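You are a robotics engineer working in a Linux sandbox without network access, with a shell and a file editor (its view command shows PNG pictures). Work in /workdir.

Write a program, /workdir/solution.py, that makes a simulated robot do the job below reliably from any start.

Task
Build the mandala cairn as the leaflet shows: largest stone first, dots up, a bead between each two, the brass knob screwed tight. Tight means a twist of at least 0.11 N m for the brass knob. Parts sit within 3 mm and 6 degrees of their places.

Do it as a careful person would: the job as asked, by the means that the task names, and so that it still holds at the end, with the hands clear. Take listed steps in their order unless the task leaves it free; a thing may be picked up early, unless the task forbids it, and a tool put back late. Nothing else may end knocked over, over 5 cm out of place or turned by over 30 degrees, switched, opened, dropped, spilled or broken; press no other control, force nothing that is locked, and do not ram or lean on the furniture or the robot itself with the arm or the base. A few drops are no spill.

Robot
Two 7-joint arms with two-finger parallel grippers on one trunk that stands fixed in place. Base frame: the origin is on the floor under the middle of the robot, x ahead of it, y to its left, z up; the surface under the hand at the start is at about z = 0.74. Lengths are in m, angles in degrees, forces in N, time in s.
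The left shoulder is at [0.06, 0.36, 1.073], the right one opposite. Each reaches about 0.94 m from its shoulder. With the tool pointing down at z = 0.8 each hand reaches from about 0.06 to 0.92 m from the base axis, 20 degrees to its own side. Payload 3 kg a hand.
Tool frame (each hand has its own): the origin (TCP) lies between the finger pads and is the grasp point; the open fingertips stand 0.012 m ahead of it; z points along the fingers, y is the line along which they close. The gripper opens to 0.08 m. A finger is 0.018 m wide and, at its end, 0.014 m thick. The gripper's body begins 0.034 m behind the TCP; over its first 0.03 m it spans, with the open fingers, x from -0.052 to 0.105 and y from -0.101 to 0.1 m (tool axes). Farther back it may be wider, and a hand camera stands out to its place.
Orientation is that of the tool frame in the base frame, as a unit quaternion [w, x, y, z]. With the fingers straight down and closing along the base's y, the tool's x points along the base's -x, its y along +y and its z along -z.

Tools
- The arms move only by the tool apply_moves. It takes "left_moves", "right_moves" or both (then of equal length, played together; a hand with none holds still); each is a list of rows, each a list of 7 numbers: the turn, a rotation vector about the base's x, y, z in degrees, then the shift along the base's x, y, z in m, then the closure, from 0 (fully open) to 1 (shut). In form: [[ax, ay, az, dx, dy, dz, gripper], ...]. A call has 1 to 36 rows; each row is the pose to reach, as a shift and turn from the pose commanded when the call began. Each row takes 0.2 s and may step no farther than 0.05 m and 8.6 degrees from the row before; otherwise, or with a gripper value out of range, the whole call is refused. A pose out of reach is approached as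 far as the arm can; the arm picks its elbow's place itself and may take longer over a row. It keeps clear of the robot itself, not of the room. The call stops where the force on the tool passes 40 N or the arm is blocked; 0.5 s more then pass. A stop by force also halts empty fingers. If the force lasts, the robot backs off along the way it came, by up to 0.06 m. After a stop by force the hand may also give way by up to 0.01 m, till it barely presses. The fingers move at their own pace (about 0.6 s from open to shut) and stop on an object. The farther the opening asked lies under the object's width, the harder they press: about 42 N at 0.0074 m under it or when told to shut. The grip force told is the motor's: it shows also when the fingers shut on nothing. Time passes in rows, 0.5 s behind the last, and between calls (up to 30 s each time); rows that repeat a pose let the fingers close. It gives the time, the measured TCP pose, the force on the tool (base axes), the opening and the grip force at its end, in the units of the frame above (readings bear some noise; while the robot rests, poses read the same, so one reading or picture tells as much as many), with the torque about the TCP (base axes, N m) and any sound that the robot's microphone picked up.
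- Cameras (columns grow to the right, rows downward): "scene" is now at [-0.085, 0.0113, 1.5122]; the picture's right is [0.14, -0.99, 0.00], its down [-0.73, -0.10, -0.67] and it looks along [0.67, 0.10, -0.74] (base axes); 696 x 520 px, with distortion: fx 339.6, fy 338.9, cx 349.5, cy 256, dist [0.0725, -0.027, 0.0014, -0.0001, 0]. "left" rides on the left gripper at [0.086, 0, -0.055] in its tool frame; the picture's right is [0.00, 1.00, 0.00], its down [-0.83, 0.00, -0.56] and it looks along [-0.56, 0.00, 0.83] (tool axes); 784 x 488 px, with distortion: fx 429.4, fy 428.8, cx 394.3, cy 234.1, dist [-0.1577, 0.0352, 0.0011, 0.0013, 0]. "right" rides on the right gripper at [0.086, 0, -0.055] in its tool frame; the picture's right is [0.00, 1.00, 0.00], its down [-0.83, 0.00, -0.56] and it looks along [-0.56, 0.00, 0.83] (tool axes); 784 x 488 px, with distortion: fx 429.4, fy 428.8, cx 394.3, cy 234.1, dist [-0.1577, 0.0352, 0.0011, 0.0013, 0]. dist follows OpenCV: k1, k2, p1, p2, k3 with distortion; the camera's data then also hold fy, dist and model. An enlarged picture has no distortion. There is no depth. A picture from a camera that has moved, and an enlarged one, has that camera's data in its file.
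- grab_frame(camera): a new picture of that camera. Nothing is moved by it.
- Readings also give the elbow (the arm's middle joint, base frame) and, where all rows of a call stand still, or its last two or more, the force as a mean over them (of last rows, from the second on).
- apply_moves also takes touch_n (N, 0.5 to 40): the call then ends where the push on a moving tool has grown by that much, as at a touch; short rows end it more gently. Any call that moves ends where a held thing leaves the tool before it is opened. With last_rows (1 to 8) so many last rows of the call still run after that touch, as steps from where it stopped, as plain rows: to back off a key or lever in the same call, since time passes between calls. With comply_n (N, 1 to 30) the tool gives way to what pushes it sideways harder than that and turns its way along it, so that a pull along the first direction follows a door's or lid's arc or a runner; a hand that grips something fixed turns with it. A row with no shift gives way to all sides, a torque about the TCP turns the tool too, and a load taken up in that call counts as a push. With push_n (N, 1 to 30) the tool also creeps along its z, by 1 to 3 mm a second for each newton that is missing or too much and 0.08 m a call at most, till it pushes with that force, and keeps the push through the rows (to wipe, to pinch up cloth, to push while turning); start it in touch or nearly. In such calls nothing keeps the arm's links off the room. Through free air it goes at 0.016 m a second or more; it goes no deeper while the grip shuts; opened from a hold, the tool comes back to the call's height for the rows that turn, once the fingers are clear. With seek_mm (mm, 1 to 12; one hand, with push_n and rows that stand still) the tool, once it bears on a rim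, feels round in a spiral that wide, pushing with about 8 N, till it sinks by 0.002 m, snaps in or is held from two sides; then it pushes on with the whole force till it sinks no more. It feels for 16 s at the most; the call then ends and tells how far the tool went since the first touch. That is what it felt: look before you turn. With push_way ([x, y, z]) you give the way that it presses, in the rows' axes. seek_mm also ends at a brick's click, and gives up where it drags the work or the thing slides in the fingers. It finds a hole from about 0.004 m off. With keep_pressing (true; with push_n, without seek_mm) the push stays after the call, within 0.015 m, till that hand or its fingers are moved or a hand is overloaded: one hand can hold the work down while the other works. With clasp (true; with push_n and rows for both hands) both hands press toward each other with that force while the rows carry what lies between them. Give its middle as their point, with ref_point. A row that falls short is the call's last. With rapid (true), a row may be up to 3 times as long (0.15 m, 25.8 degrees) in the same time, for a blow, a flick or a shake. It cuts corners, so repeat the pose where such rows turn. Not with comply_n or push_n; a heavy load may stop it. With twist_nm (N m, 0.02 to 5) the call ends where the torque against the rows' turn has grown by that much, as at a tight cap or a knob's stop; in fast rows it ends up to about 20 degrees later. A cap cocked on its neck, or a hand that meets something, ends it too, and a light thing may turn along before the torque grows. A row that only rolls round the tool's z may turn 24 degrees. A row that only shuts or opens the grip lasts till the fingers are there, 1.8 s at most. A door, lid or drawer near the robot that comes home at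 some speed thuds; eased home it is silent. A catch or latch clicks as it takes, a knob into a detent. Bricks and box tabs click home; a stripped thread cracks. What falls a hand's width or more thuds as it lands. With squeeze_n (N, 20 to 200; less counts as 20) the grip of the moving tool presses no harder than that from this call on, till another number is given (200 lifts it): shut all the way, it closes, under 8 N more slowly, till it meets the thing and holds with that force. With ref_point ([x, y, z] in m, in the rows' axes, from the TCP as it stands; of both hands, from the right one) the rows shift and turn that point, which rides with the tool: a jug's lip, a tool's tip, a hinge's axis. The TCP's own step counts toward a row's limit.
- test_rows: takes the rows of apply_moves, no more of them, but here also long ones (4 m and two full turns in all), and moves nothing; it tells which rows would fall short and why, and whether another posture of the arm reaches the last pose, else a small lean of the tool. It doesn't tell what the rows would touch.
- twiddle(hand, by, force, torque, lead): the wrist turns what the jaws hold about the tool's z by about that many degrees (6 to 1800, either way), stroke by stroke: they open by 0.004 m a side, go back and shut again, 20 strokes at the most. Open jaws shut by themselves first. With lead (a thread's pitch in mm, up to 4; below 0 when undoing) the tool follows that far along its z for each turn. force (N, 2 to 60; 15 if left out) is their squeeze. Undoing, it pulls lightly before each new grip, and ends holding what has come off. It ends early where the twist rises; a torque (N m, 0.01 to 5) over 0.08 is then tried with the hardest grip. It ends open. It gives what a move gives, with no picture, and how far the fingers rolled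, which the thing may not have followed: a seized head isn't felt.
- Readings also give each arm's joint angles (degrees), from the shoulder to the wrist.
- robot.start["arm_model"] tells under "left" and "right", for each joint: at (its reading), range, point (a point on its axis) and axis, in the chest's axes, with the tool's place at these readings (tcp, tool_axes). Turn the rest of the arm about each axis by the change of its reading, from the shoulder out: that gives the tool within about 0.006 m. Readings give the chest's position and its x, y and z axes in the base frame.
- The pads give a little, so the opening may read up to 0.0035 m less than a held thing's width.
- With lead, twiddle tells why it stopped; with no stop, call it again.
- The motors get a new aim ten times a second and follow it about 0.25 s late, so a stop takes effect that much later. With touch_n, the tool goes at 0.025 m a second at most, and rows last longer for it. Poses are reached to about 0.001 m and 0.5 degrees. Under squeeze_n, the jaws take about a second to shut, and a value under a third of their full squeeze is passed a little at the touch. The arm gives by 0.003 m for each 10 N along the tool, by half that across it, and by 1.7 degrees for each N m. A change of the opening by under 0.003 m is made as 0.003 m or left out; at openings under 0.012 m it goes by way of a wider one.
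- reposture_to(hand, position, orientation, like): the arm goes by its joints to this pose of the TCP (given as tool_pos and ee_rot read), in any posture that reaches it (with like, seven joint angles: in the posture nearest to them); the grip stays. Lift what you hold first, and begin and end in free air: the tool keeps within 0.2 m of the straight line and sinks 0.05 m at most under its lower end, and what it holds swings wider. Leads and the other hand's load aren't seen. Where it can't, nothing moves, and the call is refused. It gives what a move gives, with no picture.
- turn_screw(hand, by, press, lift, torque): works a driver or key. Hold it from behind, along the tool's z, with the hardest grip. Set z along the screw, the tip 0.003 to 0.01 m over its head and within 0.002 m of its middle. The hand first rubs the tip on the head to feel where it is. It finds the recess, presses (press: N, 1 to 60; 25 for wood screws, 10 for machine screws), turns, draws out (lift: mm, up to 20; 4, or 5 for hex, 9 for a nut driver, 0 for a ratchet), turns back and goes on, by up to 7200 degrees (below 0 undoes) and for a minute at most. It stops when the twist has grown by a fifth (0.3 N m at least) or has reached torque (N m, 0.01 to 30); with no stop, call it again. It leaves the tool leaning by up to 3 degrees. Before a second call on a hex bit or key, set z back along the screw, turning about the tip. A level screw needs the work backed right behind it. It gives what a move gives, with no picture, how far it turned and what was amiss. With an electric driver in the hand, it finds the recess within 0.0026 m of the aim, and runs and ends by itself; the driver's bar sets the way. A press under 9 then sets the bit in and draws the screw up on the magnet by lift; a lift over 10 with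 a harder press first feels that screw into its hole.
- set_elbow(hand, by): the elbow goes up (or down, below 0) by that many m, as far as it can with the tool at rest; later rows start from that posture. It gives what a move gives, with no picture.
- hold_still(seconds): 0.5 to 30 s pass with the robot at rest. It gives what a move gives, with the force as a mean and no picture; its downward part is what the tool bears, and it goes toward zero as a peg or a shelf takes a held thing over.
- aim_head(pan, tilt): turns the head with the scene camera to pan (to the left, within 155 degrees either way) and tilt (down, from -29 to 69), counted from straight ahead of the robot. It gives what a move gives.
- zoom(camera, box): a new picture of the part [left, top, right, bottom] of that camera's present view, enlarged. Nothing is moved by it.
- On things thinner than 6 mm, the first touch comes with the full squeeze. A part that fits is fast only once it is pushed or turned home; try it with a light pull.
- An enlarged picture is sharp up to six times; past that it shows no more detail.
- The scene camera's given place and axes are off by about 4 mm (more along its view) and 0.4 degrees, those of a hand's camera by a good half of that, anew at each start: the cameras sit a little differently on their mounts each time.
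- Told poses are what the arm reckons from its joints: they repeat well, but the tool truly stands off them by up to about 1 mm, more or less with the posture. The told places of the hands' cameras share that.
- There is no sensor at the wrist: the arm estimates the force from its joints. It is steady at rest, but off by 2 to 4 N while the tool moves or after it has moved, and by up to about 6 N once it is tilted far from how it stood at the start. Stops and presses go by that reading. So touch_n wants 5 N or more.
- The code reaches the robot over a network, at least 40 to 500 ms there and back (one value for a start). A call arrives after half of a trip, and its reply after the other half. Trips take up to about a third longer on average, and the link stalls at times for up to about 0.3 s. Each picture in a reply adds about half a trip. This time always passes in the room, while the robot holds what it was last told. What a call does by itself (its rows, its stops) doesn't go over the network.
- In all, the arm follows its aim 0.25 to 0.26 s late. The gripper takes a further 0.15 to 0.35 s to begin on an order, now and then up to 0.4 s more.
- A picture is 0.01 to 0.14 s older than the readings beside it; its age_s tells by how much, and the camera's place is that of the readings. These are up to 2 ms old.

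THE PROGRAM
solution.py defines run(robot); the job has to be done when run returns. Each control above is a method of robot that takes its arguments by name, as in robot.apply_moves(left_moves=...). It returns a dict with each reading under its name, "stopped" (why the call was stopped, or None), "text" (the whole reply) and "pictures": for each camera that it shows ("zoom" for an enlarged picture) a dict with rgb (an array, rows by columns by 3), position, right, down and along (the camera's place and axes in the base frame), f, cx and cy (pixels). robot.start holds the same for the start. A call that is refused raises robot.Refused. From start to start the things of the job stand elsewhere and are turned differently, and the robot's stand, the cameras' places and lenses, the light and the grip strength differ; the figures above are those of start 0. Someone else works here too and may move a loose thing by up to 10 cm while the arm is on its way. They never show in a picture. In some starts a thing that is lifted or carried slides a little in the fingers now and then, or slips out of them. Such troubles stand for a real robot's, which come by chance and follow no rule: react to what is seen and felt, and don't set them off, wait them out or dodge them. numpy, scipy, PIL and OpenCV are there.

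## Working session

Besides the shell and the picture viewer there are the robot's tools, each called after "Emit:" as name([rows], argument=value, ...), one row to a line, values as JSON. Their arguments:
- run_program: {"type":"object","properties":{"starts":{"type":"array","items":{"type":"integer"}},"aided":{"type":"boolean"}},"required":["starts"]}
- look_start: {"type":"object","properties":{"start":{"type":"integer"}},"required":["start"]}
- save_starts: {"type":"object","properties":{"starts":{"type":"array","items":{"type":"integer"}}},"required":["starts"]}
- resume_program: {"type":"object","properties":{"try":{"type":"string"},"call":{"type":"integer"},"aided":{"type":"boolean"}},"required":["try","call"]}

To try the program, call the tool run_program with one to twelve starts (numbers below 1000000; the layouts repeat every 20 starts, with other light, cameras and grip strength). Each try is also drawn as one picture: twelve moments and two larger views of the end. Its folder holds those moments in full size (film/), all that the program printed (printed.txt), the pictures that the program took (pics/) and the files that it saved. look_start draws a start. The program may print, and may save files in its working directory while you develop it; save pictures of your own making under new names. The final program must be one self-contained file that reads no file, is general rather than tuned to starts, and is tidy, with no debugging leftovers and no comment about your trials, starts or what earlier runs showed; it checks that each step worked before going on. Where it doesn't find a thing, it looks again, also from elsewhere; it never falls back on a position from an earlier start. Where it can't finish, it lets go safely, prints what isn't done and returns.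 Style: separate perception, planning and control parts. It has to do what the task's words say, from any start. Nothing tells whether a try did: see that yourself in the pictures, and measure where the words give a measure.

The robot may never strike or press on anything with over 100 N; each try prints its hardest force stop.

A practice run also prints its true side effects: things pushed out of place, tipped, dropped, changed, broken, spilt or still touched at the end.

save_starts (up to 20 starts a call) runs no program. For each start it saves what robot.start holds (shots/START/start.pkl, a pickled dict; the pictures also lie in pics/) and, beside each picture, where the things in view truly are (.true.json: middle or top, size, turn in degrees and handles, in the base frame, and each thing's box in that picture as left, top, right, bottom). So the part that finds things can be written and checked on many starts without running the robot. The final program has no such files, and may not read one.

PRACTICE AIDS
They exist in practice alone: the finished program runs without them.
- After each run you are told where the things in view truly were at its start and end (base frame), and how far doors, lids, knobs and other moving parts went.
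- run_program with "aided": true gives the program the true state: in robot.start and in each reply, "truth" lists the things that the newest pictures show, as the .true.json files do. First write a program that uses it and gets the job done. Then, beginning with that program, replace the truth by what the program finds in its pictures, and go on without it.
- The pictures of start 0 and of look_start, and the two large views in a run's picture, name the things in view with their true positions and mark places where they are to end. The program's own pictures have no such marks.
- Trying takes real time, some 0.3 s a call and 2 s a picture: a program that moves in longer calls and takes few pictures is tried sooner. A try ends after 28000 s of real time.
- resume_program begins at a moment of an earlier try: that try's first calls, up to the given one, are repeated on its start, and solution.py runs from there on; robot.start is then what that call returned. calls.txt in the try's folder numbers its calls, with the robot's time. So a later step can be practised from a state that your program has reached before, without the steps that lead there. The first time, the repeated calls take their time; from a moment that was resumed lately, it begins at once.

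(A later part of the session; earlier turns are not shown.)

```bash
cd /workdir && cat src/p4_plan.py src/p5_arm.py
```

```text
# ======================================================================================
# Planning: paths, viewpoints and grips
# ======================================================================================

SHOULDER = np.array([0.06, 0.36, 1.073])        # the left one
ARM_SPAN = (0.21, 0.705)        # from the shoulder to the wrist, with the elbow not quite at its ends
WRIST = (0.088, 0.207)          # beside the tool's axis and behind the TCP
FULL_OPENING = 0.08
FINGERTIP = 0.012               # ahead of the TCP
PALM = 0.034                    # behind the TCP
BODY = (-0.055, 0.108)          # along the tool's x, from the back of the hand to its camera
GRIP_HEIGHT = 0.016             # of the TCP over the underside of a part
LOOK_HEIGHT = 0.045             # over the grip, for the last look at a part

# Tightening the knob drags the upper stones clockwise, so they are laid ahead by as much.
HEAD_START = {"teal": 0.7, "purple": 1.8, "red": 4.0}


def facing(yaw, lean=0.0):
    """The tool's axes with the fingers down. At yaw 0 the camera is on the robot's side.

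    A lean turns the hand about the line along which the fingers close, and raises the camera.
    """
    return turn(UP, yaw) @ np.diag([-1.0, 1.0, -1.0]) @ turn((0, 1, 0), lean)


def wrist_yaw(axes, side):
    """The yaw of these tool axes, counted within the range that this arm's wrist covers."""
    return wrap(heading(axes[:, 1]) - 90 + 70 * side) - 70 * side


def in_reach(site, side, tool):
    """Whether this arm gets to the pose, without leaning out toward what stands beside the table."""
    wrist = tool.apply([0, 0, -WRIST[1]])
    x, y, z = wrist - SHOULDER * [1, side, 1]
    out = np.hypot(x, y) - WRIST[0]
    leans_out = side * (wrist - site.base)[1] > 0.33 and side * (wrist - tool.p)[1] > 0.02
    return out > ARM_SPAN[0] and np.hypot(out, z) < ARM_SPAN[1] and not leans_out


def within_wrist_range(axes, side):
    return abs(wrist_yaw(axes, side) + 70 * side) <= 140


def at_height(pose, z):
    return pose.shifted(UP * (z - pose.p[2]))


def aloft(site, tool):
    """This pose at the height where the hand carries a part clear of everything on the board."""
    return at_height(tool, site.tip[2] + 0.05 + 0.04 * np.hypot(*tool.R[:2, 2]))


def turned_about(pose, point, degrees):
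    spin = turn(UP, degrees)
    return Pose(point + spin @ (pose.p - point), spin @ pose.R)


def angle_between(one, other):
    return float(np.degrees(Rotation.from_matrix(one.R @ other.R.T).magnitude()))


def path(start, goal, side, stride):
    """Poses on the straight way, both ends included, with the wrist turning the way that it can."""
    yaws = [wrist_yaw(pose.R, side) for pose in (start, goal)]
    leans = [Rotation.from_matrix(facing(yaw).T @ pose.R) for yaw, pose in zip(yaws, (start, goal))]
    lean = (leans[0].inv() * leans[1]).as_rotvec()
    turning = abs(yaws[1] - yaws[0]) + np.degrees(np.linalg.norm(lean))
    steps = int(np.ceil(max(np.linalg.norm(goal.p - start.p) / stride, turning / 8.4, 1)))
    return [Pose(start.p + t * (goal.p - start.p), facing(yaws[0] + t * (yaws[1] - yaws[0]))
                 @ (leans[0] * Rotation.from_rotvec(t * lean)).as_matrix())
            for t in np.linspace(0, 1, steps + 1)]


def post(site, side):
    """Where a hand waits, clear of the other one, with its half of the board in view."""
    return Pose(site.base + [-0.13, 0.3 * side, 0.27], facing(0))


def lookouts(site, side):
    """Further places to look from, for a part that is hidden or has strayed."""
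    return [Pose(site.base + [x, y * side, 0.3], facing(yaw * side))
            for x, y, yaw in ((-0.02, 0.22, -50), (-0.22, 0.1, 0), (-0.03, 0.42, 0))]


def work_axes(site, side):
    """The tool's axes over the rod: the camera on the arm's own side, along the foot."""
    return facing(-90 * side + wrap(site.foot.yaw + 90 * side, 180))


def rod_viewpoints(site, side):
    """Two poses from which the camera sees the rod's tip past a part in the fingers.

    They lie beyond the rod, so for a far rod the camera is swung round to its far side.
    """
    for swing in range(0, 106, 15):
        axes = turn(UP, -swing * side) @ work_axes(site, side)
        poses = [Pose(site.tip + axes @ [-0.05, y, -0.05], axes) for y in (-0.045 * side, 0.045 * side)]
        if all(in_reach(site, side, pose) for pose in poses):
            break
    return poses


def part_viewpoints(site, side, point):
    """Two poses from which the camera sees a fallen part, if can be from the shoulder's side."""
    for swing in (0, -50, -100, -150):
        axes = facing(heading(point - SHOULDER * [1, side, 1]) + swing * side)
        poses = [aloft(site, Pose(point + axes @ [0.08, y, 0], axes)) for y in (-0.06, 0.06)]
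        if within_wrist_range(axes, side) and all(in_reach(site, side, pose) for pose in poses):
            return poses
    return []


def stack_viewpoint(site, side):
    axes = work_axes(site, side)
    return Pose(site.tip + axes @ [0.035, 0, -0.05], axes)


def tool_for(site, side, load, underside_z):
    """The tool pose that holds its load level, in line with the rod and turned like the foot."""
    middle = np.append(site.tip[:2], underside_z + load.shape.height / 2)
    yaw = site.foot.yaw + HEAD_START.get(load.shape.colour, 0)
    choices = [Pose(middle, turn(UP, yaw + half_turn)) @ load.pose.inverse() for half_turn in (0, 180)]
    return min(choices, key=lambda tool: abs(wrist_yaw(tool.R, side) + 90 * side))


def turn_wanted(seat, pose):
    """How far a part in this pose has yet to be turned about the rod."""
    if seat.shape.is_round:
        return 0.0
    return wrap(seat.pose.yaw + HEAD_START.get(seat.shape.colour, 0) - pose.yaw, 180)


def body_depth(axes):
    """How far under the TCP the hand's body reaches when it leans like this."""
    return -min(axes[2] @ [x, 0, -PALM] for x in BODY)


def clearance(tool, opening, obstacles):
    """The least room beside the hand while it comes straight down to this pose."""
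    x, y, z = tool.inverse().apply(obstacles).T
    # fingertips, shanks, palm and camera mount: from x to x, half width along y, foremost z
    boxes = ((-0.009, 0.009, opening / 2 + 0.014, FINGERTIP), (-0.011, 0.011, opening / 2 + 0.028, -0.014),
             (-0.032, 0.032, 0.102, -PALM), (*BODY, 0.045, -PALM))
    room = 1.0
    for back, front, half_width, foremost in boxes:
        beside = np.maximum(np.maximum(back - x, x - front), np.abs(y) - half_width)
        room = min(room, beside[z < foremost + 0.003].min(initial=1.0))
    return room


def righting(load, side):
    """The tool's axes at which a held part is set down most nearly upright, and its tilt then.

    A stone that is stood on its end must lean well over, so that it settles on its underside.
    """
    ways = [(30, 0), (30, -25), (100, 45), (100, 65 if load.shape.is_round else 85)]
    tilts = [(Pose(np.zeros(3), facing(0, lean)) @ load.pose).tilt for _, lean in ways]
    best = int(np.argmin(np.maximum(tilts, 24))) if load.shape.is_round or min(tilts) < 77 else 0
    return facing(ways[best][0] * side, ways[best][1]), tilts[best]


@dataclass
class Grip:
    tool: Pose
    lean: float
    opening: float
    width: float


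def grips_on(part):
    """Grips from above, all round the part and at several leans, each with what speaks against it."""
    shape = part.shape
    along = part.pose.R[:, 2 if shape.is_round else 0]
    for lean in (0, -25, -40, -50):
        place = part.pose.p + UP * (GRIP_HEIGHT - shape.height / 2 - 0.003 * np.sin(np.radians(lean)))
        for turned in range(0, 360, 15):
            axes = facing(heading(along) + turned, lean)
            slant = np.degrees(np.arcsin(min(abs(along @ axes[:, 1]), 1)))
            width = np.ptp(part.body() @ axes[:, 1])
            for opening in np.minimum([width + 0.024, width + 0.012], FULL_OPENING):
                if opening - width >= 0.007:
                    cost = 0.06 * slant + 0.02 * abs(lean) + 40 * (0.024 - opening + width)
                    yield cost, Grip(Pose(place, axes), lean, opening, width)


def plan_grip(site, side, part, liked_yaw):
    """The best grip for which there is room: straight down and across a stone, if that will do."""
    obstacles, choices = site.obstacles(part), []
    for cost, grip in grips_on(part):
        tool = grip.tool
        if not (within_wrist_range(tool.R, side) and tool.p[2] - body_depth(tool.R) > site.base[2] + 0.002
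                and in_reach(site, side, tool) and in_reach(site, side, aloft(site, tool))):
            continue
        room = clearance(tool, grip.opening, obstacles)
        if room > -0.002:
            tilt = righting(Part(part.shape, tool.inverse() @ part.pose), side)[1]
            cost += 400 * max(0.007 - room, 0) + 0.05 * tilt + abs(wrist_yaw(tool.R, side) - liked_yaw) / 200
            choices.append((cost, grip))
    return min(choices, key=lambda choice: choice[0])[1] if choices else None


def plan_release(site, side, load, obstacles):
    """Where the hand sets a fallen part down: a place on the board with room for both."""
    axes = righting(load, side)[0]
    height = max(-np.min(load.body() @ axes[2]) - 0.002, body_depth(axes) + 0.003)

    def merit(tool):
        round_load = np.linalg.norm((obstacles - tool.p)[:, :2], axis=1).min() - load.shape.length / 2
        for_hand = min(clearance(tool, FULL_OPENING, obstacles), round_load, 0.004)
        return in_reach(site, side, tool), for_hand, min(round_load, 0.07)

    spots = ((-0.11, 0.05), (-0.11, 0.12), (-0.05, 0.15), (0.05, 0.15), (-0.05, 0.25), (0.05, 0.25))
    return max((Pose(site.base + [x, y * side, height], axes) for x, y in spots), key=merit)


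def plan_pinch(site, side, stone, opening):
    """A grip across a threaded stone, as near to the rod as a leaning hand gets, if there is room."""
    yaw = -90 * side + wrap(stone.pose.yaw + 90 * side, 180)
    middle = stone.pose.p + UP * (0.018 - stone.shape.height / 2)
    tools = (Pose(middle - level(yaw) * out, facing(yaw, -40)) for out in np.arange(0.014, 0.033, 0.002))
    return next((tool for tool in tools if clearance(tool, opening, site.obstacles(stone)) > 0), None)


# ======================================================================================
# Control: the arms
# ======================================================================================

def debug(link, *what):  # DEBUG
    open("debug.txt", "a").write(f"{link.readings['time']:6.1f} " + " ".join(map(str, what)) + "\n")  # DEBUG
class Trouble(Exception):
    """A step did not work. It can be tried again."""


class Slipped(Trouble):
    """The part has left the fingers."""


class Link:
    """The robot's controls and its latest readings."""

    def __init__(self, robot):
        self.robot, self.readings = robot, robot.start

    def call(self, control, **arguments):
        reply = getattr(self.robot, control)(**arguments)
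        [debug(self, line) for line in reply["text"].splitlines() if "sound" in line.lower() or "heard" in line.lower()]  # DEBUG
        if "left_tool_pos" in reply:
            self.readings = reply
        return reply

    def play(self, paths, **options):
        """Move arms along their paths together. Tells why they stopped short, if they did."""
        length = max(map(len, paths.values()))
        for first in range(0, length - 1, 20):
            rows = {f"{arm.name}_moves": [arm.row(poses[min(first, len(poses) - 1)],
                                                  poses[min(step, len(poses) - 1)])
                                          for step in range(first + 1, min(first + 21, length + 1))]
                    for arm, poses in paths.items()}
            stopped = self.call("apply_moves", **rows, **options)["stopped"]
            if stopped:
                return stopped
        return None


class Arm:
    """One arm with its gripper and camera."""

    def __init__(self, link, side):
        self.link, self.side = link, side
        self.name = "left" if side == LEFT else "right"
        self.lens = View(link.readings["pictures"][self.name])
        self.correction = None
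        self.closure = 0.0
        self.load = None            # the part in the fingers, with its pose in the tool's frame

    def reading(self, name):
        return self.link.readings[f"{self.name}_{name}"]

    @property
    def tool(self):
        w, x, y, z = self.reading("ee_rot")
        return Pose(np.array(self.reading("tool_pos")), Rotation.from_quat([x, y, z, w]).as_matrix())

    @property
    def gap(self):
        return self.reading("finger_gap")

    def row(self, start, pose):
        turning = Rotation.from_matrix(pose.R @ start.R.T).as_rotvec(degrees=True)
        return [float(value) for value in (*turning, *(pose.p - start.p), self.closure)]

    def check_load(self, stopped=None):
        if self.load and ("left the tool" in (stopped or "") or self.gap < 0.6 * self.load.shape.width):
            name, self.load = self.load.shape.name, None
            raise Slipped(f"the {name} slipped out of the fingers")

    def advance(self, goal, stride=0.04, start=None, **options):
        """Move toward the goal; a touch may end the move before it."""
        stopped = self.link.play({self: path(start or self.tool, goal, self.side, stride)}, **options)
        self.check_load(stopped)
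        return stopped

    def is_at(self, goal):
        return np.linalg.norm(self.tool.p - goal.p) < 0.004 and angle_between(self.tool, goal) < 3

    def move(self, goal, stride=0.04, start=None):
        """Go to the goal through free air."""
        stopped = self.advance(goal, stride, start)
        if not stopped and not self.is_at(goal):
            stopped = self.advance(goal, stride)
        if stopped or not self.is_at(goal):
            raise Trouble(f"the {self.name} hand did not get to {np.round(goal.p, 3)}: {stopped}")

    def rise(self, site):
        """Go straight up, till the hand is clear of everything on the board."""
        goal = aloft(site, self.tool)
        if self.tool.p[2] < goal.p[2] - 0.01:
            self.move(goal)

    def come_down(self, site, goal, touch):
        """Go to the goal from above, the last stretch slowly. Tells how far over it a touch came."""
        if np.linalg.norm((goal.p - self.tool.p)[:2]) > 0.015 or angle_between(goal, self.tool) > 20:
            self.rise(site)
            self.move(aloft(site, goal))
        self.move(goal.shifted(UP * 0.03))
        self.advance(goal, 0.005, touch_n=touch)
        return self.tool.p[2] - goal.p[2]

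    def stay(self, rows, **options):
        self.check_load(self.link.play({self: [self.tool] * rows}, **options))

    def set_opening(self, opening):
        """The fingers go to this opening during the next move."""
        self.closure = float(np.clip(1 - opening / FULL_OPENING, 0, 1))

    def shut(self, squeeze):
        self.closure = 1.0
        self.stay(5, squeeze_n=squeeze)

    def let_go(self, spare=0.024):
        self.load = None
        self.set_opening(self.gap + spare)
        self.stay(4)

    def twist(self, degrees, torque):
        """Turn what stands between the fingers clockwise. Tells whether the torque was reached."""
        reply = self.link.call("twiddle", hand=self.name, by=degrees, force=25, torque=torque,
                               lead=THREAD_PITCH)
        debug(self.link, "twiddle", degrees, torque, reply["stopped"], "|", " ".join(line for line in reply["text"].splitlines() if not line.startswith(("left_", "right_", "chest", "head"))), self.tool.p)  # DEBUG
        self.set_opening(self.gap)
        return "twist" in (reply["stopped"] or "")

    def picture(self, box=None):
        if box is None:
            return self.link.call("grab_frame", camera=self.name)["pictures"][self.name]
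        return self.link.call("zoom", camera=self.name, box=box)["pictures"]["zoom"]

    def calibrate(self, pictures):
        correction, support = camera_correction(pictures, self.gap)
        if support > 0.5:
            self.correction = correction

    def view_of(self, picture):
        return without_fingers(View(picture, self.correction), self.gap)

    def look(self):
        return self.view_of(self.picture())

    def look_closely(self, points, margin):
        """An enlarged view of these points and so much round them."""
        self.lens.camera = self.tool @ CAMERA_IN_TOOL
        pixels, size = self.lens.project(points), self.lens.size
        border = margin * self.lens.scale(points.mean(0))
        low, high = np.maximum(pixels.min(0) - border, 0), np.minimum(pixels.max(0) + border, size)
        half = size / 2 * np.clip(np.max((high - low) / size), 0.18, 1)
        middle = np.clip((low + high) / 2, half, size - half)
        return self.view_of(self.picture([int(edge) for edge in (*(middle - half), *(middle + half))]))
```

```bash
cd /workdir && cat src/p6_build.py
```

```text
# ======================================================================================
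# Control: the job, step by step
# ======================================================================================

ATTEMPTS = 12                   # for each part


class GiveUp(Exception):
    """The job cannot be finished."""


class Builder:
    def __init__(self, robot):
        self.link = Link(robot)
        self.arms = {side: Arm(self.link, side) for side in (LEFT, RIGHT)}
        self.arm = self.arms[LEFT]  # the one at work; the other waits at its post
        self.site = None
        self.taken_at = None        # the tool's pose where the present load was picked up

    def say(self, text):
        print(f"{self.link.readings['time']:6.1f} s  {text}")
        debug(self.link, "##", text)  # DEBUG

    # ---------------------------------------------------------------- looking round

    def find_foot_from_head(self, first=None):
        """Look for the foot with the head's camera, turning the head until it shows."""
        board_z = self.site.base[2] if self.site else BOARD_GUESS
        foot = find_foot(View(first), board_z) if first else None
        for pan, tilt in ((0, 48), (20, 48), (-20, 48), (0, 62)):
            if foot:
                break
            self.link.call("aim_head", pan=pan, tilt=tilt)
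            foot = find_foot(View(self.link.call("grab_frame", camera="scene")["pictures"]["scene"]), board_z)
        return foot

    def spread_arms(self):
        """Take both hands back and outward, so that they hide nothing from the head."""
        self.link.play({arm: path(arm.tool, Pose(np.array([0.4, 0.42 * side, 1.05]), facing(0)), side, 0.04)
                        for side, arm in self.arms.items()})

    def go_to_posts(self):
        for arm in self.arms.values():
            arm.rise(self.site)
            if not arm.load:
                arm.set_opening(FULL_OPENING)
        away = {arm: path(arm.tool, post(self.site, side), side, 0.04)
                for side, arm in self.arms.items() if not arm.is_at(post(self.site, side))}
        stopped = self.link.play(away) if away else None
        self.arm.check_load(stopped)
        if stopped:
            raise Trouble(f"the hands did not get to their posts: {stopped}")

    def work_with(self, arm):
        if arm is not self.arm:
            self.go_to_posts()
            self.arm = arm

    def get_bearings(self):
        """Find the foot, calibrate the hands' cameras, and measure the rod."""
        start = self.link.readings["pictures"]
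        foot = self.find_foot_from_head(start["scene"])
        if not foot:
            self.spread_arms()
            foot = self.find_foot_from_head()
        if not foot:
            raise GiveUp("the cairn's foot is not to be seen")
        site = self.site = Site(foot)
        self.go_to_posts()
        views = {}
        for side, arm in self.arms.items():
            picture = arm.picture()
            arm.calibrate([start[arm.name], picture])
            views[side] = arm.view_of(picture)
        site.foot = refit_foot(views.values(), site, 0.024) or foot
        for side, view in views.items():
            note_side(view, site, side)
        self.measure_rod()
        from_above = refit_foot([self.look_at_stack()], site, 0.005) or site.foot
        debug(self.link, f"foot {np.round(site.foot.p, 4)} {site.foot.yaw:.1f} close {from_above.yaw:.1f}")  # DEBUG
        site.foot = Pose(site.foot.p, from_above.R)

    def find_foot_again(self):
        self.say("the foot is not where it was")
        self.go_to_posts()
        foot = self.find_foot_from_head()
        if not foot:
            raise Trouble("the cairn's foot is not to be seen")
        self.site.foot = foot
        self.go_to_posts()
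        self.site.foot = refit_foot([arm.look() for arm in self.arms.values()], self.site, 0.024) or foot

    def measure_rod(self):
        """Measure the rod's tip from two sides, with the camera of the hand that is to work on it."""
        arm, site = self.arm, self.site
        for _ in range(3):
            views = []
            for viewpoint in rod_viewpoints(site, arm.side):
                arm.move(viewpoint)
                views.append(arm.look_closely(site.tip - UP * np.array([[0], [0.016]]), 0.016))
            tip = find_tip(views, site.tip)
            debug(self.link, f"rod {tip if tip is None else np.round(tip, 4)}")  # DEBUG
            if tip is not None:
                site.foot = site.foot.shifted(tip - site.tip)
                return
            self.find_foot_again()
        raise Trouble("the rod's tip is not to be seen")

    def look_at_stack(self):
        self.arm.rise(self.site)
        self.arm.move(stack_viewpoint(self.site, self.arm.side))
        return self.arm.look()

    def see_on_rod(self, seat):
        """The pose of a part that belongs at this seat, if it shows there."""
        view = self.look_at_stack().without([] if seat.shape is KNOB else [self.site.rod(seat.top[2])])
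        pose, support = find_seated(view, seat.shape, seat.pose)
        debug(self.link, f"seated {seat.shape.name} {np.round((pose.p - seat.pose.p) * 1000, 1)} yaw {wrap(pose.yaw - seat.pose.yaw, 180):.1f} support {support:.2f}")  # DEBUG
        return pose if support > 0.68 else None

    # ---------------------------------------------------------------- finding a part

    def survey(self, arm):
        """Look at this arm's half of the board from its post."""
        self.go_to_posts()
        view = arm.look()
        if not refit_foot([view], self.site, 0.005):
            self.find_foot_again()
            view = arm.look()
        note_side(view, self.site, arm.side)
        return view

    def laid_out(self, shape):
        """The parts of this shape that lie flat on the board. The arm on their side is put to work."""
        def known(arm):
            return [part for part in self.site.loose[arm.side] if part.shape is shape and lies_flat(part)]

        for arm in sorted(self.arms.values(), key=lambda arm: (not known(arm), arm is not self.arm)):
            self.survey(arm)
            self.work_with(arm)
            yield from known(arm)

    def suspects(self, shape):
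        """Every place where such a part may lie, as seen from the posts and then from elsewhere.

        One on the cairn comes first, for the next stone would shut it in.
        """
        def rank(found):
            arm, part = found
            _, y, z = part.pose.p - site.base
            return part.support + 0.5 * (z > FOOT.height) + y * arm.side

        site = self.site
        seen = [(arm, part) for side, arm in self.arms.items()
                for part in find_suspects(self.survey(arm), site, side, shape)]
        debug(self.link, "suspects", *[f"{rank((a, p)):.2f} {a.name} {np.round(p.pose.p, 3)}" for a, p in seen])  # DEBUG
        for arm, part in sorted(seen, key=rank, reverse=True):
            self.work_with(arm)
            yield part
        for side, arm in self.arms.items():
            self.work_with(arm)
            for lookout in lookouts(site, side):
                arm.move(lookout)
                yield from find_suspects(arm.look(), site, side, shape)

    def examined(self, shape):
        """The parts of this shape, wherever and however they lie, each after two close looks."""
        site = self.site
        for rough in self.suspects(shape):
            views = []
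            for viewpoint in part_viewpoints(site, self.arm.side, rough.pose.p):
                self.arm.move(viewpoint)
                views.append(self.arm.look_closely(rough.body(), 0.025).without(site.above(rough.pose.p[2])))
            pose = find_fallen(views, shape, rough.pose) if views else None
            debug(self.link, "examined", np.round(rough.pose.p, 3), pose and f"{np.round(pose.p, 4)} tilt {pose.tilt:.0f} way {heading(pose.R[:, 2]):.0f}")  # DEBUG
            if pose and np.linalg.norm((pose.p - site.base)[:2]) > 0.01:
                yield site.on_board(Part(shape, pose)) or Part(shape, pose)

    def choose(self, shape, attempt):
        """A part and a grip on it. After a mishap the search is closer and other grips are liked."""
        for part in self.examined(shape) if attempt else self.laid_out(shape):
            side = self.arm.side
            grip = plan_grip(self.site, side, part, (-60, -60, 10, -130)[attempt % 4] * side)
            debug(self.link, f"take {shape.name} {np.round(part.pose.p, 3)} {part.pose.yaw:.0f} with {self.arm.name}", grip and f"yaw {wrist_yaw(grip.tool.R, side):.0f} lean {grip.lean} opening {grip.opening:.3f} width {grip.width:.3f} room {clearance(grip.tool, grip.opening, self.site.obstacles(part)):.3f}")  # DEBUG
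            if grip:
                return part, grip
        raise Trouble(f"no {shape.name} is to be seen where a hand can take it")

    # ---------------------------------------------------------------- picking up and setting down

    def look_at(self, part):
        """A last, close look at a part on the board before the hand goes down to it."""
        view, shape = self.arm.look(), part.shape
        middle = np.append(part.pose.p[:2], self.site.base[2])
        near = [seen for seen in sightings(view, shape, middle, (0.09, 0.09))
                if lies_flat(seen) and np.linalg.norm(seen.pose.p - part.pose.p) < 0.012]
        if not near:
            raise Trouble(f"the {shape.name} does not lie as it was seen")
        if not shape.is_round and not shows_dots(view, shape, near[0].pose):
            raise Trouble(f"the {shape.name} shows no dots")
        return near[0]

    def grasp(self, part, grip):
        arm, shape = self.arm, part.shape
        arm.set_opening(grip.opening)
        if arm.come_down(self.site, grip.tool, 10) > 0.006:
            raise Trouble(f"the fingers met something over the {shape.name}")
        arm.shut(40)
        self.taken_at = arm.tool
        arm.load = Part(shape, grip.tool.inverse() @ part.pose)
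        if not shape.width - 0.005 < arm.gap < grip.width + 0.003:
            raise Trouble(f"the fingers did not shut on the {shape.name} as they should")
        arm.rise(self.site)

    def pick_up(self, part, grip):
        """Take a part that lies flat on the board."""
        self.arm.set_opening(grip.opening)
        self.arm.move(aloft(self.site, grip.tool))
        self.arm.move(grip.tool.shifted(UP * LOOK_HEIGHT))
        seen = self.look_at(part)
        twist = 0 if part.shape.is_round else wrap(seen.pose.yaw - part.pose.yaw, 180)
        tool = turned_about(grip.tool, part.pose.p, twist).shifted(seen.pose.p - part.pose.p)
        if part.shape.is_round:
            seen = Part(part.shape, Pose(seen.pose.p, turn(UP, tool.yaw)))
        self.grasp(seen, replace(grip, tool=tool))

    def lay_right(self, part, grip):
        """Take a part that lies awkwardly, and set it down in a free place more nearly upright."""
        self.say(f"the {part.shape.name} has to be laid right first")
        arm = self.arm
        self.grasp(part, grip)
        release = plan_release(self.site, arm.side, arm.load, self.site.obstacles(part))
        arm.come_down(self.site, release, 8)
        debug(self.link, "release", np.round(release.p, 3), np.round(release.R[:, 2], 2), f"tilt {(release @ arm.load.pose).tilt:.0f} short {arm.tool.p[2] - release.p[2]:.4f}", arm.reading("joint angles"))  # DEBUG
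        arm.let_go()
        arm.move(arm.tool.shifted(-0.05 * arm.tool.R[:, 2]), 0.015)
        arm.rise(self.site)

    def put_back(self):
        """Set a load down where it was picked up, and leave the hand open and aloft."""
        arm = self.arm
        try:
            if arm.load and np.linalg.norm(arm.tool.p - self.taken_at.p) > 0.01:
                arm.come_down(self.site, self.taken_at.shifted(-UP * 0.002), 6)
        except Slipped as trouble:
            self.say(trouble)
        arm.let_go()
        arm.rise(self.site)

    # ---------------------------------------------------------------- threading

    def measure_load(self):
        """See how the part lies in the fingers. Returns the tool's pose at that look."""
        arm, shape = self.arm, self.arm.load.shape
        view = arm.look_closely(arm.tool.apply(arm.load.body()), 0.012)
        tool = tool_of(view)
        pose, support = find_held(view, tool, shape, tool @ arm.load.pose)
        arm.check_load()
        debug(self.link, f"held {shape.name} {np.round(tool.inverse().apply(pose.p) * 1000, 1)} at {np.round(pose.p, 4)} yaw {wrap(pose.yaw - tool.yaw, 180):.1f} abs {wrap(pose.yaw - self.site.foot.yaw, 180):.1f} tilt {pose.tilt:.1f} support {support:.2f} gap {arm.gap}")  # DEBUG
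        if support < 0.45:
            raise Trouble(f"the {shape.name} does not show between the fingers")
        arm.load = Part(shape, tool.inverse() @ pose)
        return tool

    def over_rod(self, underside_z):
        return tool_for(self.site, self.arm.side, self.arm.load, underside_z)

    def line_up(self, doubtful):
        """Bring the part's hole just over the rod's tip. In doubt, the rod is measured anew."""
        arm = self.arm
        if not doubtful:
            arm.move(self.over_rod(self.site.tip[2] + 0.018))
            view = arm.look().without([arm.tool.apply(arm.load.body(1.2))])
            doubtful = not refit_foot([view], self.site, 0.005)
            debug(self.link, "foot support", settle(FOOT, self.site.foot, [view.without(self.site.above(0))], 0.005)[1])  # DEBUG
        if doubtful:
            arm.rise(self.site)
            self.measure_rod()
            arm.move(self.over_rod(self.site.tip[2] + 0.018))
        for _ in range(3):
            tool = self.measure_load()
            if (tool @ arm.load.pose).tilt > 25:
                raise Trouble(f"the {arm.load.shape.name} hangs askew in the fingers")
            goal = self.over_rod(self.site.tip[2] + 0.003)
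            arm.move(goal, 0.01, start=tool)
            if np.linalg.norm((goal.p - tool.p)[:2]) < 0.002 and angle_between(goal, tool) < 4:
                break

    def slide_on(self, underside_z):
        """Lower the part over the rod, giving way sideways, as far as the palm allows."""
        arm = self.arm
        for caught in range(4):
            self.line_up(doubtful=caught > 0)
            lowest = max(self.over_rod(underside_z).p[2], self.site.tip[2] - PALM + 0.003)
            arm.advance(at_height(arm.tool, lowest), 0.0035, touch_n=12, comply_n=3)
            debug(self.link, f"in {np.round(arm.tool.p, 4)} short {arm.tool.p[2] - lowest:.4f} F {arm.reading('wrist_force')}")  # DEBUG
            if arm.tool.p[2] < lowest + 0.003:
                return
            self.say(f"the {arm.load.shape.name} caught on the rod")
        raise Trouble(f"the {arm.load.shape.name} does not go onto the rod")

    def thread(self, seat):
        """Thread a stone or a bead, turn it like the foot and let it slide to its seat."""
        arm, shape = self.arm, seat.shape
        self.slide_on(seat.pose.p[2] - shape.height / 2 + 0.001)
        tool = self.measure_load()
        held = tool @ arm.load.pose
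        if np.linalg.norm((held.p - seat.pose.p)[:2]) > 0.004:
            raise Trouble(f"the {shape.name} is not round the rod")
        twist = turn_wanted(seat, held)
        if abs(twist) > 0.8:
            arm.advance(turned_about(tool, held.p, twist), start=tool)
        arm.let_go()

    def square_up(self, seat, pose):
        """Turn a threaded stone into line, if it has come to rest askew."""
        arm, opening = self.arm, seat.shape.width + 0.014
        for _ in range(3):
            if pose is None or abs(turn_wanted(seat, pose)) < 4:
                return
            self.say(f"the {seat.shape.name} sits askew")
            pinch = plan_pinch(self.site, arm.side, Part(seat.shape, Pose(seat.pose.p, pose.R)), opening)
            arm.set_opening(opening)
            if pinch and arm.come_down(self.site, pinch, 8) < 0.004:
                arm.shut(20)
                debug(self.link, "pinch", np.round(pinch.p - seat.pose.p, 4), arm.gap, arm.reading("wrist_force"))  # DEBUG
                arm.advance(turned_about(arm.tool, seat.pose.p, turn_wanted(seat, pose)))
                arm.let_go(0.014)
            pose = self.see_on_rod(seat)

    # ---------------------------------------------------------------- the knob

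    def start_knob(self):
        """Set the knob on the rod's end and give it a first quarter turn under a light push."""
        arm = self.arm
        for caught in range(4):
            self.line_up(doubtful=caught > 0)
            arm.advance(at_height(arm.tool, self.over_rod(self.site.tip[2] - 0.009).p[2]),
                        0.0015, touch_n=7, comply_n=3)
            knob = arm.tool @ arm.load.pose
            debug(self.link, f"knob in {np.round(arm.tool.p, 4)} depth {self.site.tip[2] - knob.p[2] + KNOB.height / 2:.4f} F {arm.reading('wrist_force')}")  # DEBUG
            if knob.p[2] - KNOB.height / 2 < self.site.tip[2] - 0.0035:
                break
            self.say("the knob caught on the rod")
        else:
            raise Trouble("the knob does not go onto the rod")
        arm.stay(4, push_n=6)
        tool = arm.tool
        poses = [turned_about(tool, (tool @ arm.load.pose).p, by) for by in np.linspace(0, -90, 12)]
        arm.check_load(self.link.play({arm: poses}, push_n=6))
        arm.let_go(0.014)

    def reach_round_knob(self, room):
        """Centre the open fingers on the knob, their tips this far over the top stone."""
        arm, stone_top = self.arm, self.site.seat(len(CAIRN) - 2).top
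        goal = Pose(stone_top + UP * (FINGERTIP + room), facing(wrist_yaw(arm.tool.R, arm.side)))
        if np.linalg.norm((goal.p - arm.tool.p)[:2]) > 0.005:
            arm.move(aloft(self.site, goal))
        arm.move(goal, 0.015)

    def tighten_knob(self):
        """Run the knob down lightly, then twist it well past the torque that counts as tight."""
        arm = self.arm
        for _ in range(8):
            self.reach_round_knob(0.008)
            bears = arm.twist(720, 0.06)
            if bears:
                self.reach_round_knob(0.004)
                if arm.twist(60, 0.15) or arm.twist(30, 0.125):
                    arm.twist(30, 0.17)
                    return
        raise GiveUp("the knob does not get tight")

    # ---------------------------------------------------------------- the whole job

    def add_part(self):
        """Fetch the next part and put it on the rod, beginning anew whenever a step fails."""
        shape = CAIRN[self.site.threaded]
        for attempt in range(ATTEMPTS):
            try:
                part, grip = self.choose(shape, attempt)
                if grip.lean or not self.site.on_board(part):
                    self.lay_right(part, grip)
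                    continue
                self.measure_rod()
                self.pick_up(part, grip)
                if shape is KNOB:
                    self.start_knob()
                else:
                    self.thread(self.site.next_place())
            except Trouble as trouble:
                self.say(trouble)
                self.put_back()
                if not isinstance(trouble, Slipped):
                    continue
            pose = self.see_on_rod(self.site.next_place())
            if pose:
                self.square_up(self.site.next_place(), pose)
                self.site.threaded += 1
                self.say(f"the {shape.name} is on the rod")
                return
            self.say(f"the {shape.name} is not on the rod")
        raise GiveUp(f"the {shape.name} could not be put on the rod")

    def build(self):
        self.get_bearings()
        while self.site.threaded < len(CAIRN):
            self.add_part()
        self.tighten_knob()
        if not self.see_on_rod(self.site.seat(len(CAIRN) - 1)):
            raise GiveUp("the knob resists turning, but it does not show down on the top stone")
        self.go_to_posts()
        self.say("the cairn is built and the knob is tight")

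    def give_up(self, reason):
        left = [shape.name for shape in CAIRN[self.site.threaded if self.site else 0:]]
        self.say(f"giving up: {reason}. Not done: {', '.join([*left, 'screwing the knob down tight'])}")
        if self.site:
            self.put_back()
            self.go_to_posts()


def run(robot):
    builder = Builder(robot)
    try:
        builder.build()
    except (GiveUp, Trouble, robot.Refused) as reason:
        try:
            builder.give_up(reason)
        except (Trouble, robot.Refused) as trouble:
            builder.say(f"the hands could not be taken clear: {trouble}")
```

```bash
cd /workdir && ls runs | tail -20 && cat dev/flip.py && for s in runs/020_start6*; do cat $s/debug.txt | cut -c1-220 | head -90; done
```

```text
016_start1
016_start16
017_start16
017_start6
018_start1
018_start2
018_start3
018_start4
018_start5
018_start7
018_start8
018_start9
019_start0
019_start1
019_start16
019_start2
020_start0
020_start16
020_start6
020_start8


class Test(Builder):
    def get_bearings(self):
        super().get_bearings()
        self.rng = np.random.default_rng(int(abs(self.site.foot.p[0] * 1e5)))
        self.spoilt = set()
        self.link.call("zoom", camera="scene", box=[150, 60, 550, 360])

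    def add_part(self):
        n, site = self.site.threaded, self.site
        shape = CAIRN[n]
        try:
            if shape is KNOB or (shape is not BEAD and self.rng.random() < 0.3):
                self.say("SPOIL flip")
                part = next(self.laid_out(shape))
                fake = Part(shape, Pose(part.pose.p, part.pose.R @ UPSIDE_DOWN))
                self.lay_right(fake, plan_grip(site, self.arm.side, fake, -60 * self.arm.side))
        except Trouble as t:
            self.say(t)
            self.put_back()
        super().add_part()

    def thread(self, seat):
        n, site, arm = self.site.threaded, self.site, self.arm
        if n not in self.spoilt:
            self.spoilt.add(n)
            if seat.shape is BEAD and self.rng.random() < 0.6:
                self.say("SPOIL bead on stone")
                under = site.seat(n - 1)
                way = level(site.foot.yaw + self.rng.choice([0, 180]) + self.rng.uniform(-20, 20))
                spot = site.tip + way * under.shape.length * 0.33 + UP * 0.034
                arm.move(Pose(spot, work_axes(site, arm.side)))
                arm.advance(at_height(arm.tool, 0.876), 0.01)
                arm.let_go()
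                raise Slipped("dropped on purpose")
            if seat.shape is not BEAD and self.rng.random() < 0.7:
                by = self.rng.choice([-9, -6, 6, 9])
                self.say(f"MISTURN {by}")
                seat = Part(seat.shape, Pose(seat.pose.p, turn(UP, by) @ seat.pose.R))
        super().thread(seat)

    def tighten_knob(self):
        raise GiveUp("enough")


Builder = Test
   9.0 rod [ 0.7128 -0.0414  0.9072]
  11.9 foot [ 0.7128 -0.0414  0.7642] 90.8 close 90.0
  11.9 ## SPOIL flip
  15.2 ## the blue stone has to be laid right first
  30.3 release [0.603 0.079 0.764] [ 0.  0. -1.] tilt 180 short 0.0015 [25.0, 39.0, 2.3, 111.7, -2.7, 29.3, 59.4]
  37.3 take blue stone [0.602 0.079 0.76 ] 31 with left yaw -149 lean 0 opening 0.080 width 0.056 room 0.024
  43.9 rod [ 0.7127 -0.0416  0.9067]
  58.1 foot support 0.92
  58.1 held blue stone [0.8 0.1 5.7] at [ 0.7122 -0.0415  0.9348] yaw 0.4 abs 0.1 tilt 0.6 support 0.89 gap 0.0558
  63.8 in [ 0.7131 -0.0427  0.876 ] short 0.0003 F [0.7, -0.3, -1.7]
  63.8 held blue stone [0.9 0.  5.6] at [ 0.713  -0.0417  0.8702] yaw 0.2 abs 0.7 tilt 0.7 support 0.90 gap 0.0558
  68.6 seated blue stone [ 0.9 -0.6 -2.4] yaw -1.1 support 0.98
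  68.6 ## the blue stone is on the rod
  72.0 take bead [0.642 0.239 0.757] -0 with left yaw -56 lean 0 opening 0.046 width 0.022 room 0.025
  78.6 rod [ 0.7128 -0.0415  0.9067]
  93.5 foot support 0.9859154929577465
  93.5 held bead [-0.2  0.1  9.1] at [ 0.7124 -0.0423  0.931 ] yaw 0.0 abs 0.1 tilt 0.8 support 0.99 gap 0.021
  99.2 in [ 0.7131 -0.0409  0.8753] short -0.0004 F [0.1, -0.8, -1.2]
  99.2 held bead [-0.3  0.1  9.2] at [ 0.7129 -0.0412  0.8662] yaw -0.0 abs -0.3 tilt 0.9 support 0.83 gap 0.021
 103.8 seated bead [-0.3  1.2  1.2] yaw -0.0 support 0.91
 103.8 ## the bead is on the rod
 103.8 ## SPOIL flip
 107.0 ## the teal stone has to be laid right first
 137.5 release [ 0.603 -0.092  0.805] [ 0.17  0.98 -0.09] tilt 70 short 0.0005 [10.4, 44.5, -1.1, 116.0, 107.3, 79.3, 19.0]
 148.8 take teal stone [ 0.601 -0.112  0.759] 79 with right yaw 79 lean 0 opening 0.073 width 0.049 room 0.011
 154.3 rod [ 0.7131 -0.0409  0.9062]
 158.3 ## the teal stone shows no dots
 164.8 suspects 1.03 right [ 0.602 -0.111  0.758]
 169.2 examined [ 0.602 -0.111  0.758] [ 0.6015 -0.1115  0.7587] tilt 179 way 0
 169.2 take teal stone [ 0.602 -0.111  0.759] 79 with right yaw 79 lean -25 opening 0.073 width 0.049 room 0.017
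 169.2 ## the teal stone has to be laid right first
 195.7 release [ 0.603 -0.091  0.804] [ 0.17  0.98 -0.09] tilt 70 short 0.0002 [10.9, 44.6, -1.7, 115.9, 107.4, 79.7, 19.1]
 207.0 suspects 0.97 right [ 0.6   -0.108  0.758]
 211.8 examined [ 0.6   -0.108  0.758] [ 0.6004 -0.1083  0.7579] tilt 2 way 4
 211.8 take teal stone [ 0.6   -0.108  0.759] 78 with right yaw 78 lean 0 opening 0.073 width 0.049 room 0.012
 219.4 rod [ 0.7131 -0.0407  0.9067]
 232.5 foot support 0.864406779661017
 232.5 held teal stone [-0.9  0.1  6.3] at [ 0.7133 -0.04    0.9342] yaw 0.2 abs 0.7 tilt 1.2 support 0.83 gap 0.0485
 238.2 in [ 0.7134 -0.0416  0.876 ] short 0.0003 F [0.0, -0.7, -1.7]
 238.2 held teal stone [-0.7  0.1  6.2] at [ 0.7132 -0.041   0.8699] yaw 0.2 abs 0.7 tilt 0.3 support 0.84 gap 0.0485
 243.1 seated teal stone [ 0.  -1.  -1.3] yaw 0.1 support 0.86
 243.1 ## the teal stone is on the rod
 246.5 take bead [ 0.753 -0.232  0.757] -0 with right yaw 58 lean 0 opening 0.046 width 0.022 room 0.023
 251.9 rod [ 0.7131 -0.0408  0.9064]
 263.9 ## SPOIL bead on stone
 269.8 ## dropped on purpose
 274.0 seated bead [-1.2  0.1  2.9] yaw -0.0 support 0.56
 274.0 ## the bead is not on the rod
 277.3 suspects 0.89 left [0.752 0.149 0.756] 1.10 left [ 0.713 -0.066  0.837] 1.22 right [ 0.713 -0.068  0.837]
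 282.1 examined [ 0.713 -0.068  0.837] [ 0.7137 -0.0666  0.8368] tilt 1 way 15
 282.1 take bead [ 0.714 -0.067  0.837] 2 with right yaw 90 lean -50 opening 0.046 width 0.022 room 0.003
 282.1 ## the bead has to be laid right first
 303.0 release [ 0.603 -0.091  0.768] [ 0.37 -0.21 -0.91] tilt 25 short 0.0015 [74.8, 50.7, -41.2, 119.3, 28.6, 13.7, 49.8]
 310.5 suspects 0.88 left [0.752 0.149 0.756] 0.73 right [ 0.594 -0.085  0.756]
 315.2 examined [0.752 0.149 0.756] [0.7533 0.1491 0.7559] tilt 3 way -11
 315.2 take bead [0.753 0.149 0.756] -0 with left yaw 15 lean 0 opening 0.046 width 0.022 room 0.031
 322.7 rod [ 0.7126 -0.0416  0.9068]
 340.4 foot support 0.9090909090909091
 340.4 held bead [0.2 0.1 9.1] at [ 0.7127 -0.0414  0.9318] yaw 0.0 abs -0.2 tilt 0.4 support 0.98 gap 0.0208
 346.2 in [ 0.7128 -0.0422  0.8755] short -0.0003 F [-0.2, -1.3, 0.4]
 346.2 held bead [0.2 0.1 9.1] at [ 0.7129 -0.042   0.8665] yaw 0.0 abs 0.2 tilt 1.0 support 0.81 gap 0.0208
 351.2 seated bead [0.4 1.2 0.3] yaw -0.0 support 0.92
 351.2 ## the bead is on the rod
 354.4 take purple stone [0.742 0.239 0.758] 5 with left yaw 5 lean 0 opening 0.066 width 0.042 room 0.120
 360.8 rod [ 0.7127 -0.0414  0.9064]
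 378.2 foot support 0.9692307692307692
 378.2 held purple stone [0.4 0.1 6.2] at [ 0.7128 -0.0408  0.9335] yaw -0.0 abs 2.0 tilt 0.6 support 0.85 gap 0.0413
 383.9 in [ 0.7129 -0.042   0.8753] short -0.0001 F [-0.4, -0.8, -1.5]
 383.9 held purple stone [0.5 0.1 6.1] at [ 0.7127 -0.042   0.8689] yaw -0.0 abs 1.5 tilt 1.8 support 0.83 gap 0.0413
 388.5 seated purple stone [-0.5 -0.5 -1.5] yaw 1.3 support 0.93
 388.5 ## the purple stone is on the rod
 391.7 take bead [ 0.594 -0.085  0.756] 0 with right yaw 67 lean 0 opening 0.046 width 0.022 room 0.013
 397.7 ## the right hand did not get to [0.743 0.018 0.956]: None
 403.0 ## the hands did not get to their posts: stopped in row 13 (right hand): the arm was blocked (forearm on something outside); the commanded pose is now the measured one
 405.3 ## the hands did not get to their posts: stopped in row 2 (right hand): the arm was blocked (forearm on something outside); the commanded pose is now the measured one
 407.6 ## the hands did not get to their posts: stopped in row 2 (right hand): the arm was blocked; the commanded pose is now the measured one
 409.9 ## the hands did not get to their posts: stopped in row 2 (right hand): the arm was blocked (forearm on something outside); the commanded pose is now the measured one
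 412.1 ## the hands did not get to their posts: stopped in row 2 (right hand): the arm was blocked; the commanded pose is now the measured one
 415.0 ## the hands did not get to their posts: stopped in row 2 (right hand): the arm was blocked; the commanded pose is now the measured one
 416.8 ## the hands did not get to their posts: stopped in row 2 (right hand): the arm was blocked (forearm on something outside); the commanded pose is now the measured one
 419.1 ## the hands did not get to their posts: stopped in row 2 (right hand): the arm was blocked; the commanded pose is now the measured one
 421.4 ## the hands did not get to their posts: stopped in row 2 (right hand): the arm was blocked; the commanded pose is now the measured one
 424.4 ## the hands did not get to their posts: stopped in row 2 (right hand): the arm was blocked; the commanded pose is now the measured one
 427.7 ## the hands did not get to their posts: stopped in row 3 (right hand): the arm was blocked (forearm on something outside); the commanded pose is now the measured one
 429.1 ## giving up: the bead could not be put on the rod. Not done: bead, red stone, brass knob, screwing the knob down tight
 431.5 ## the hands could not be taken clear: the hands did not get to their posts: stopped in row 2 (right hand): the arm was blocked (forearm on something outside); the commanded pose is now the measured one
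```

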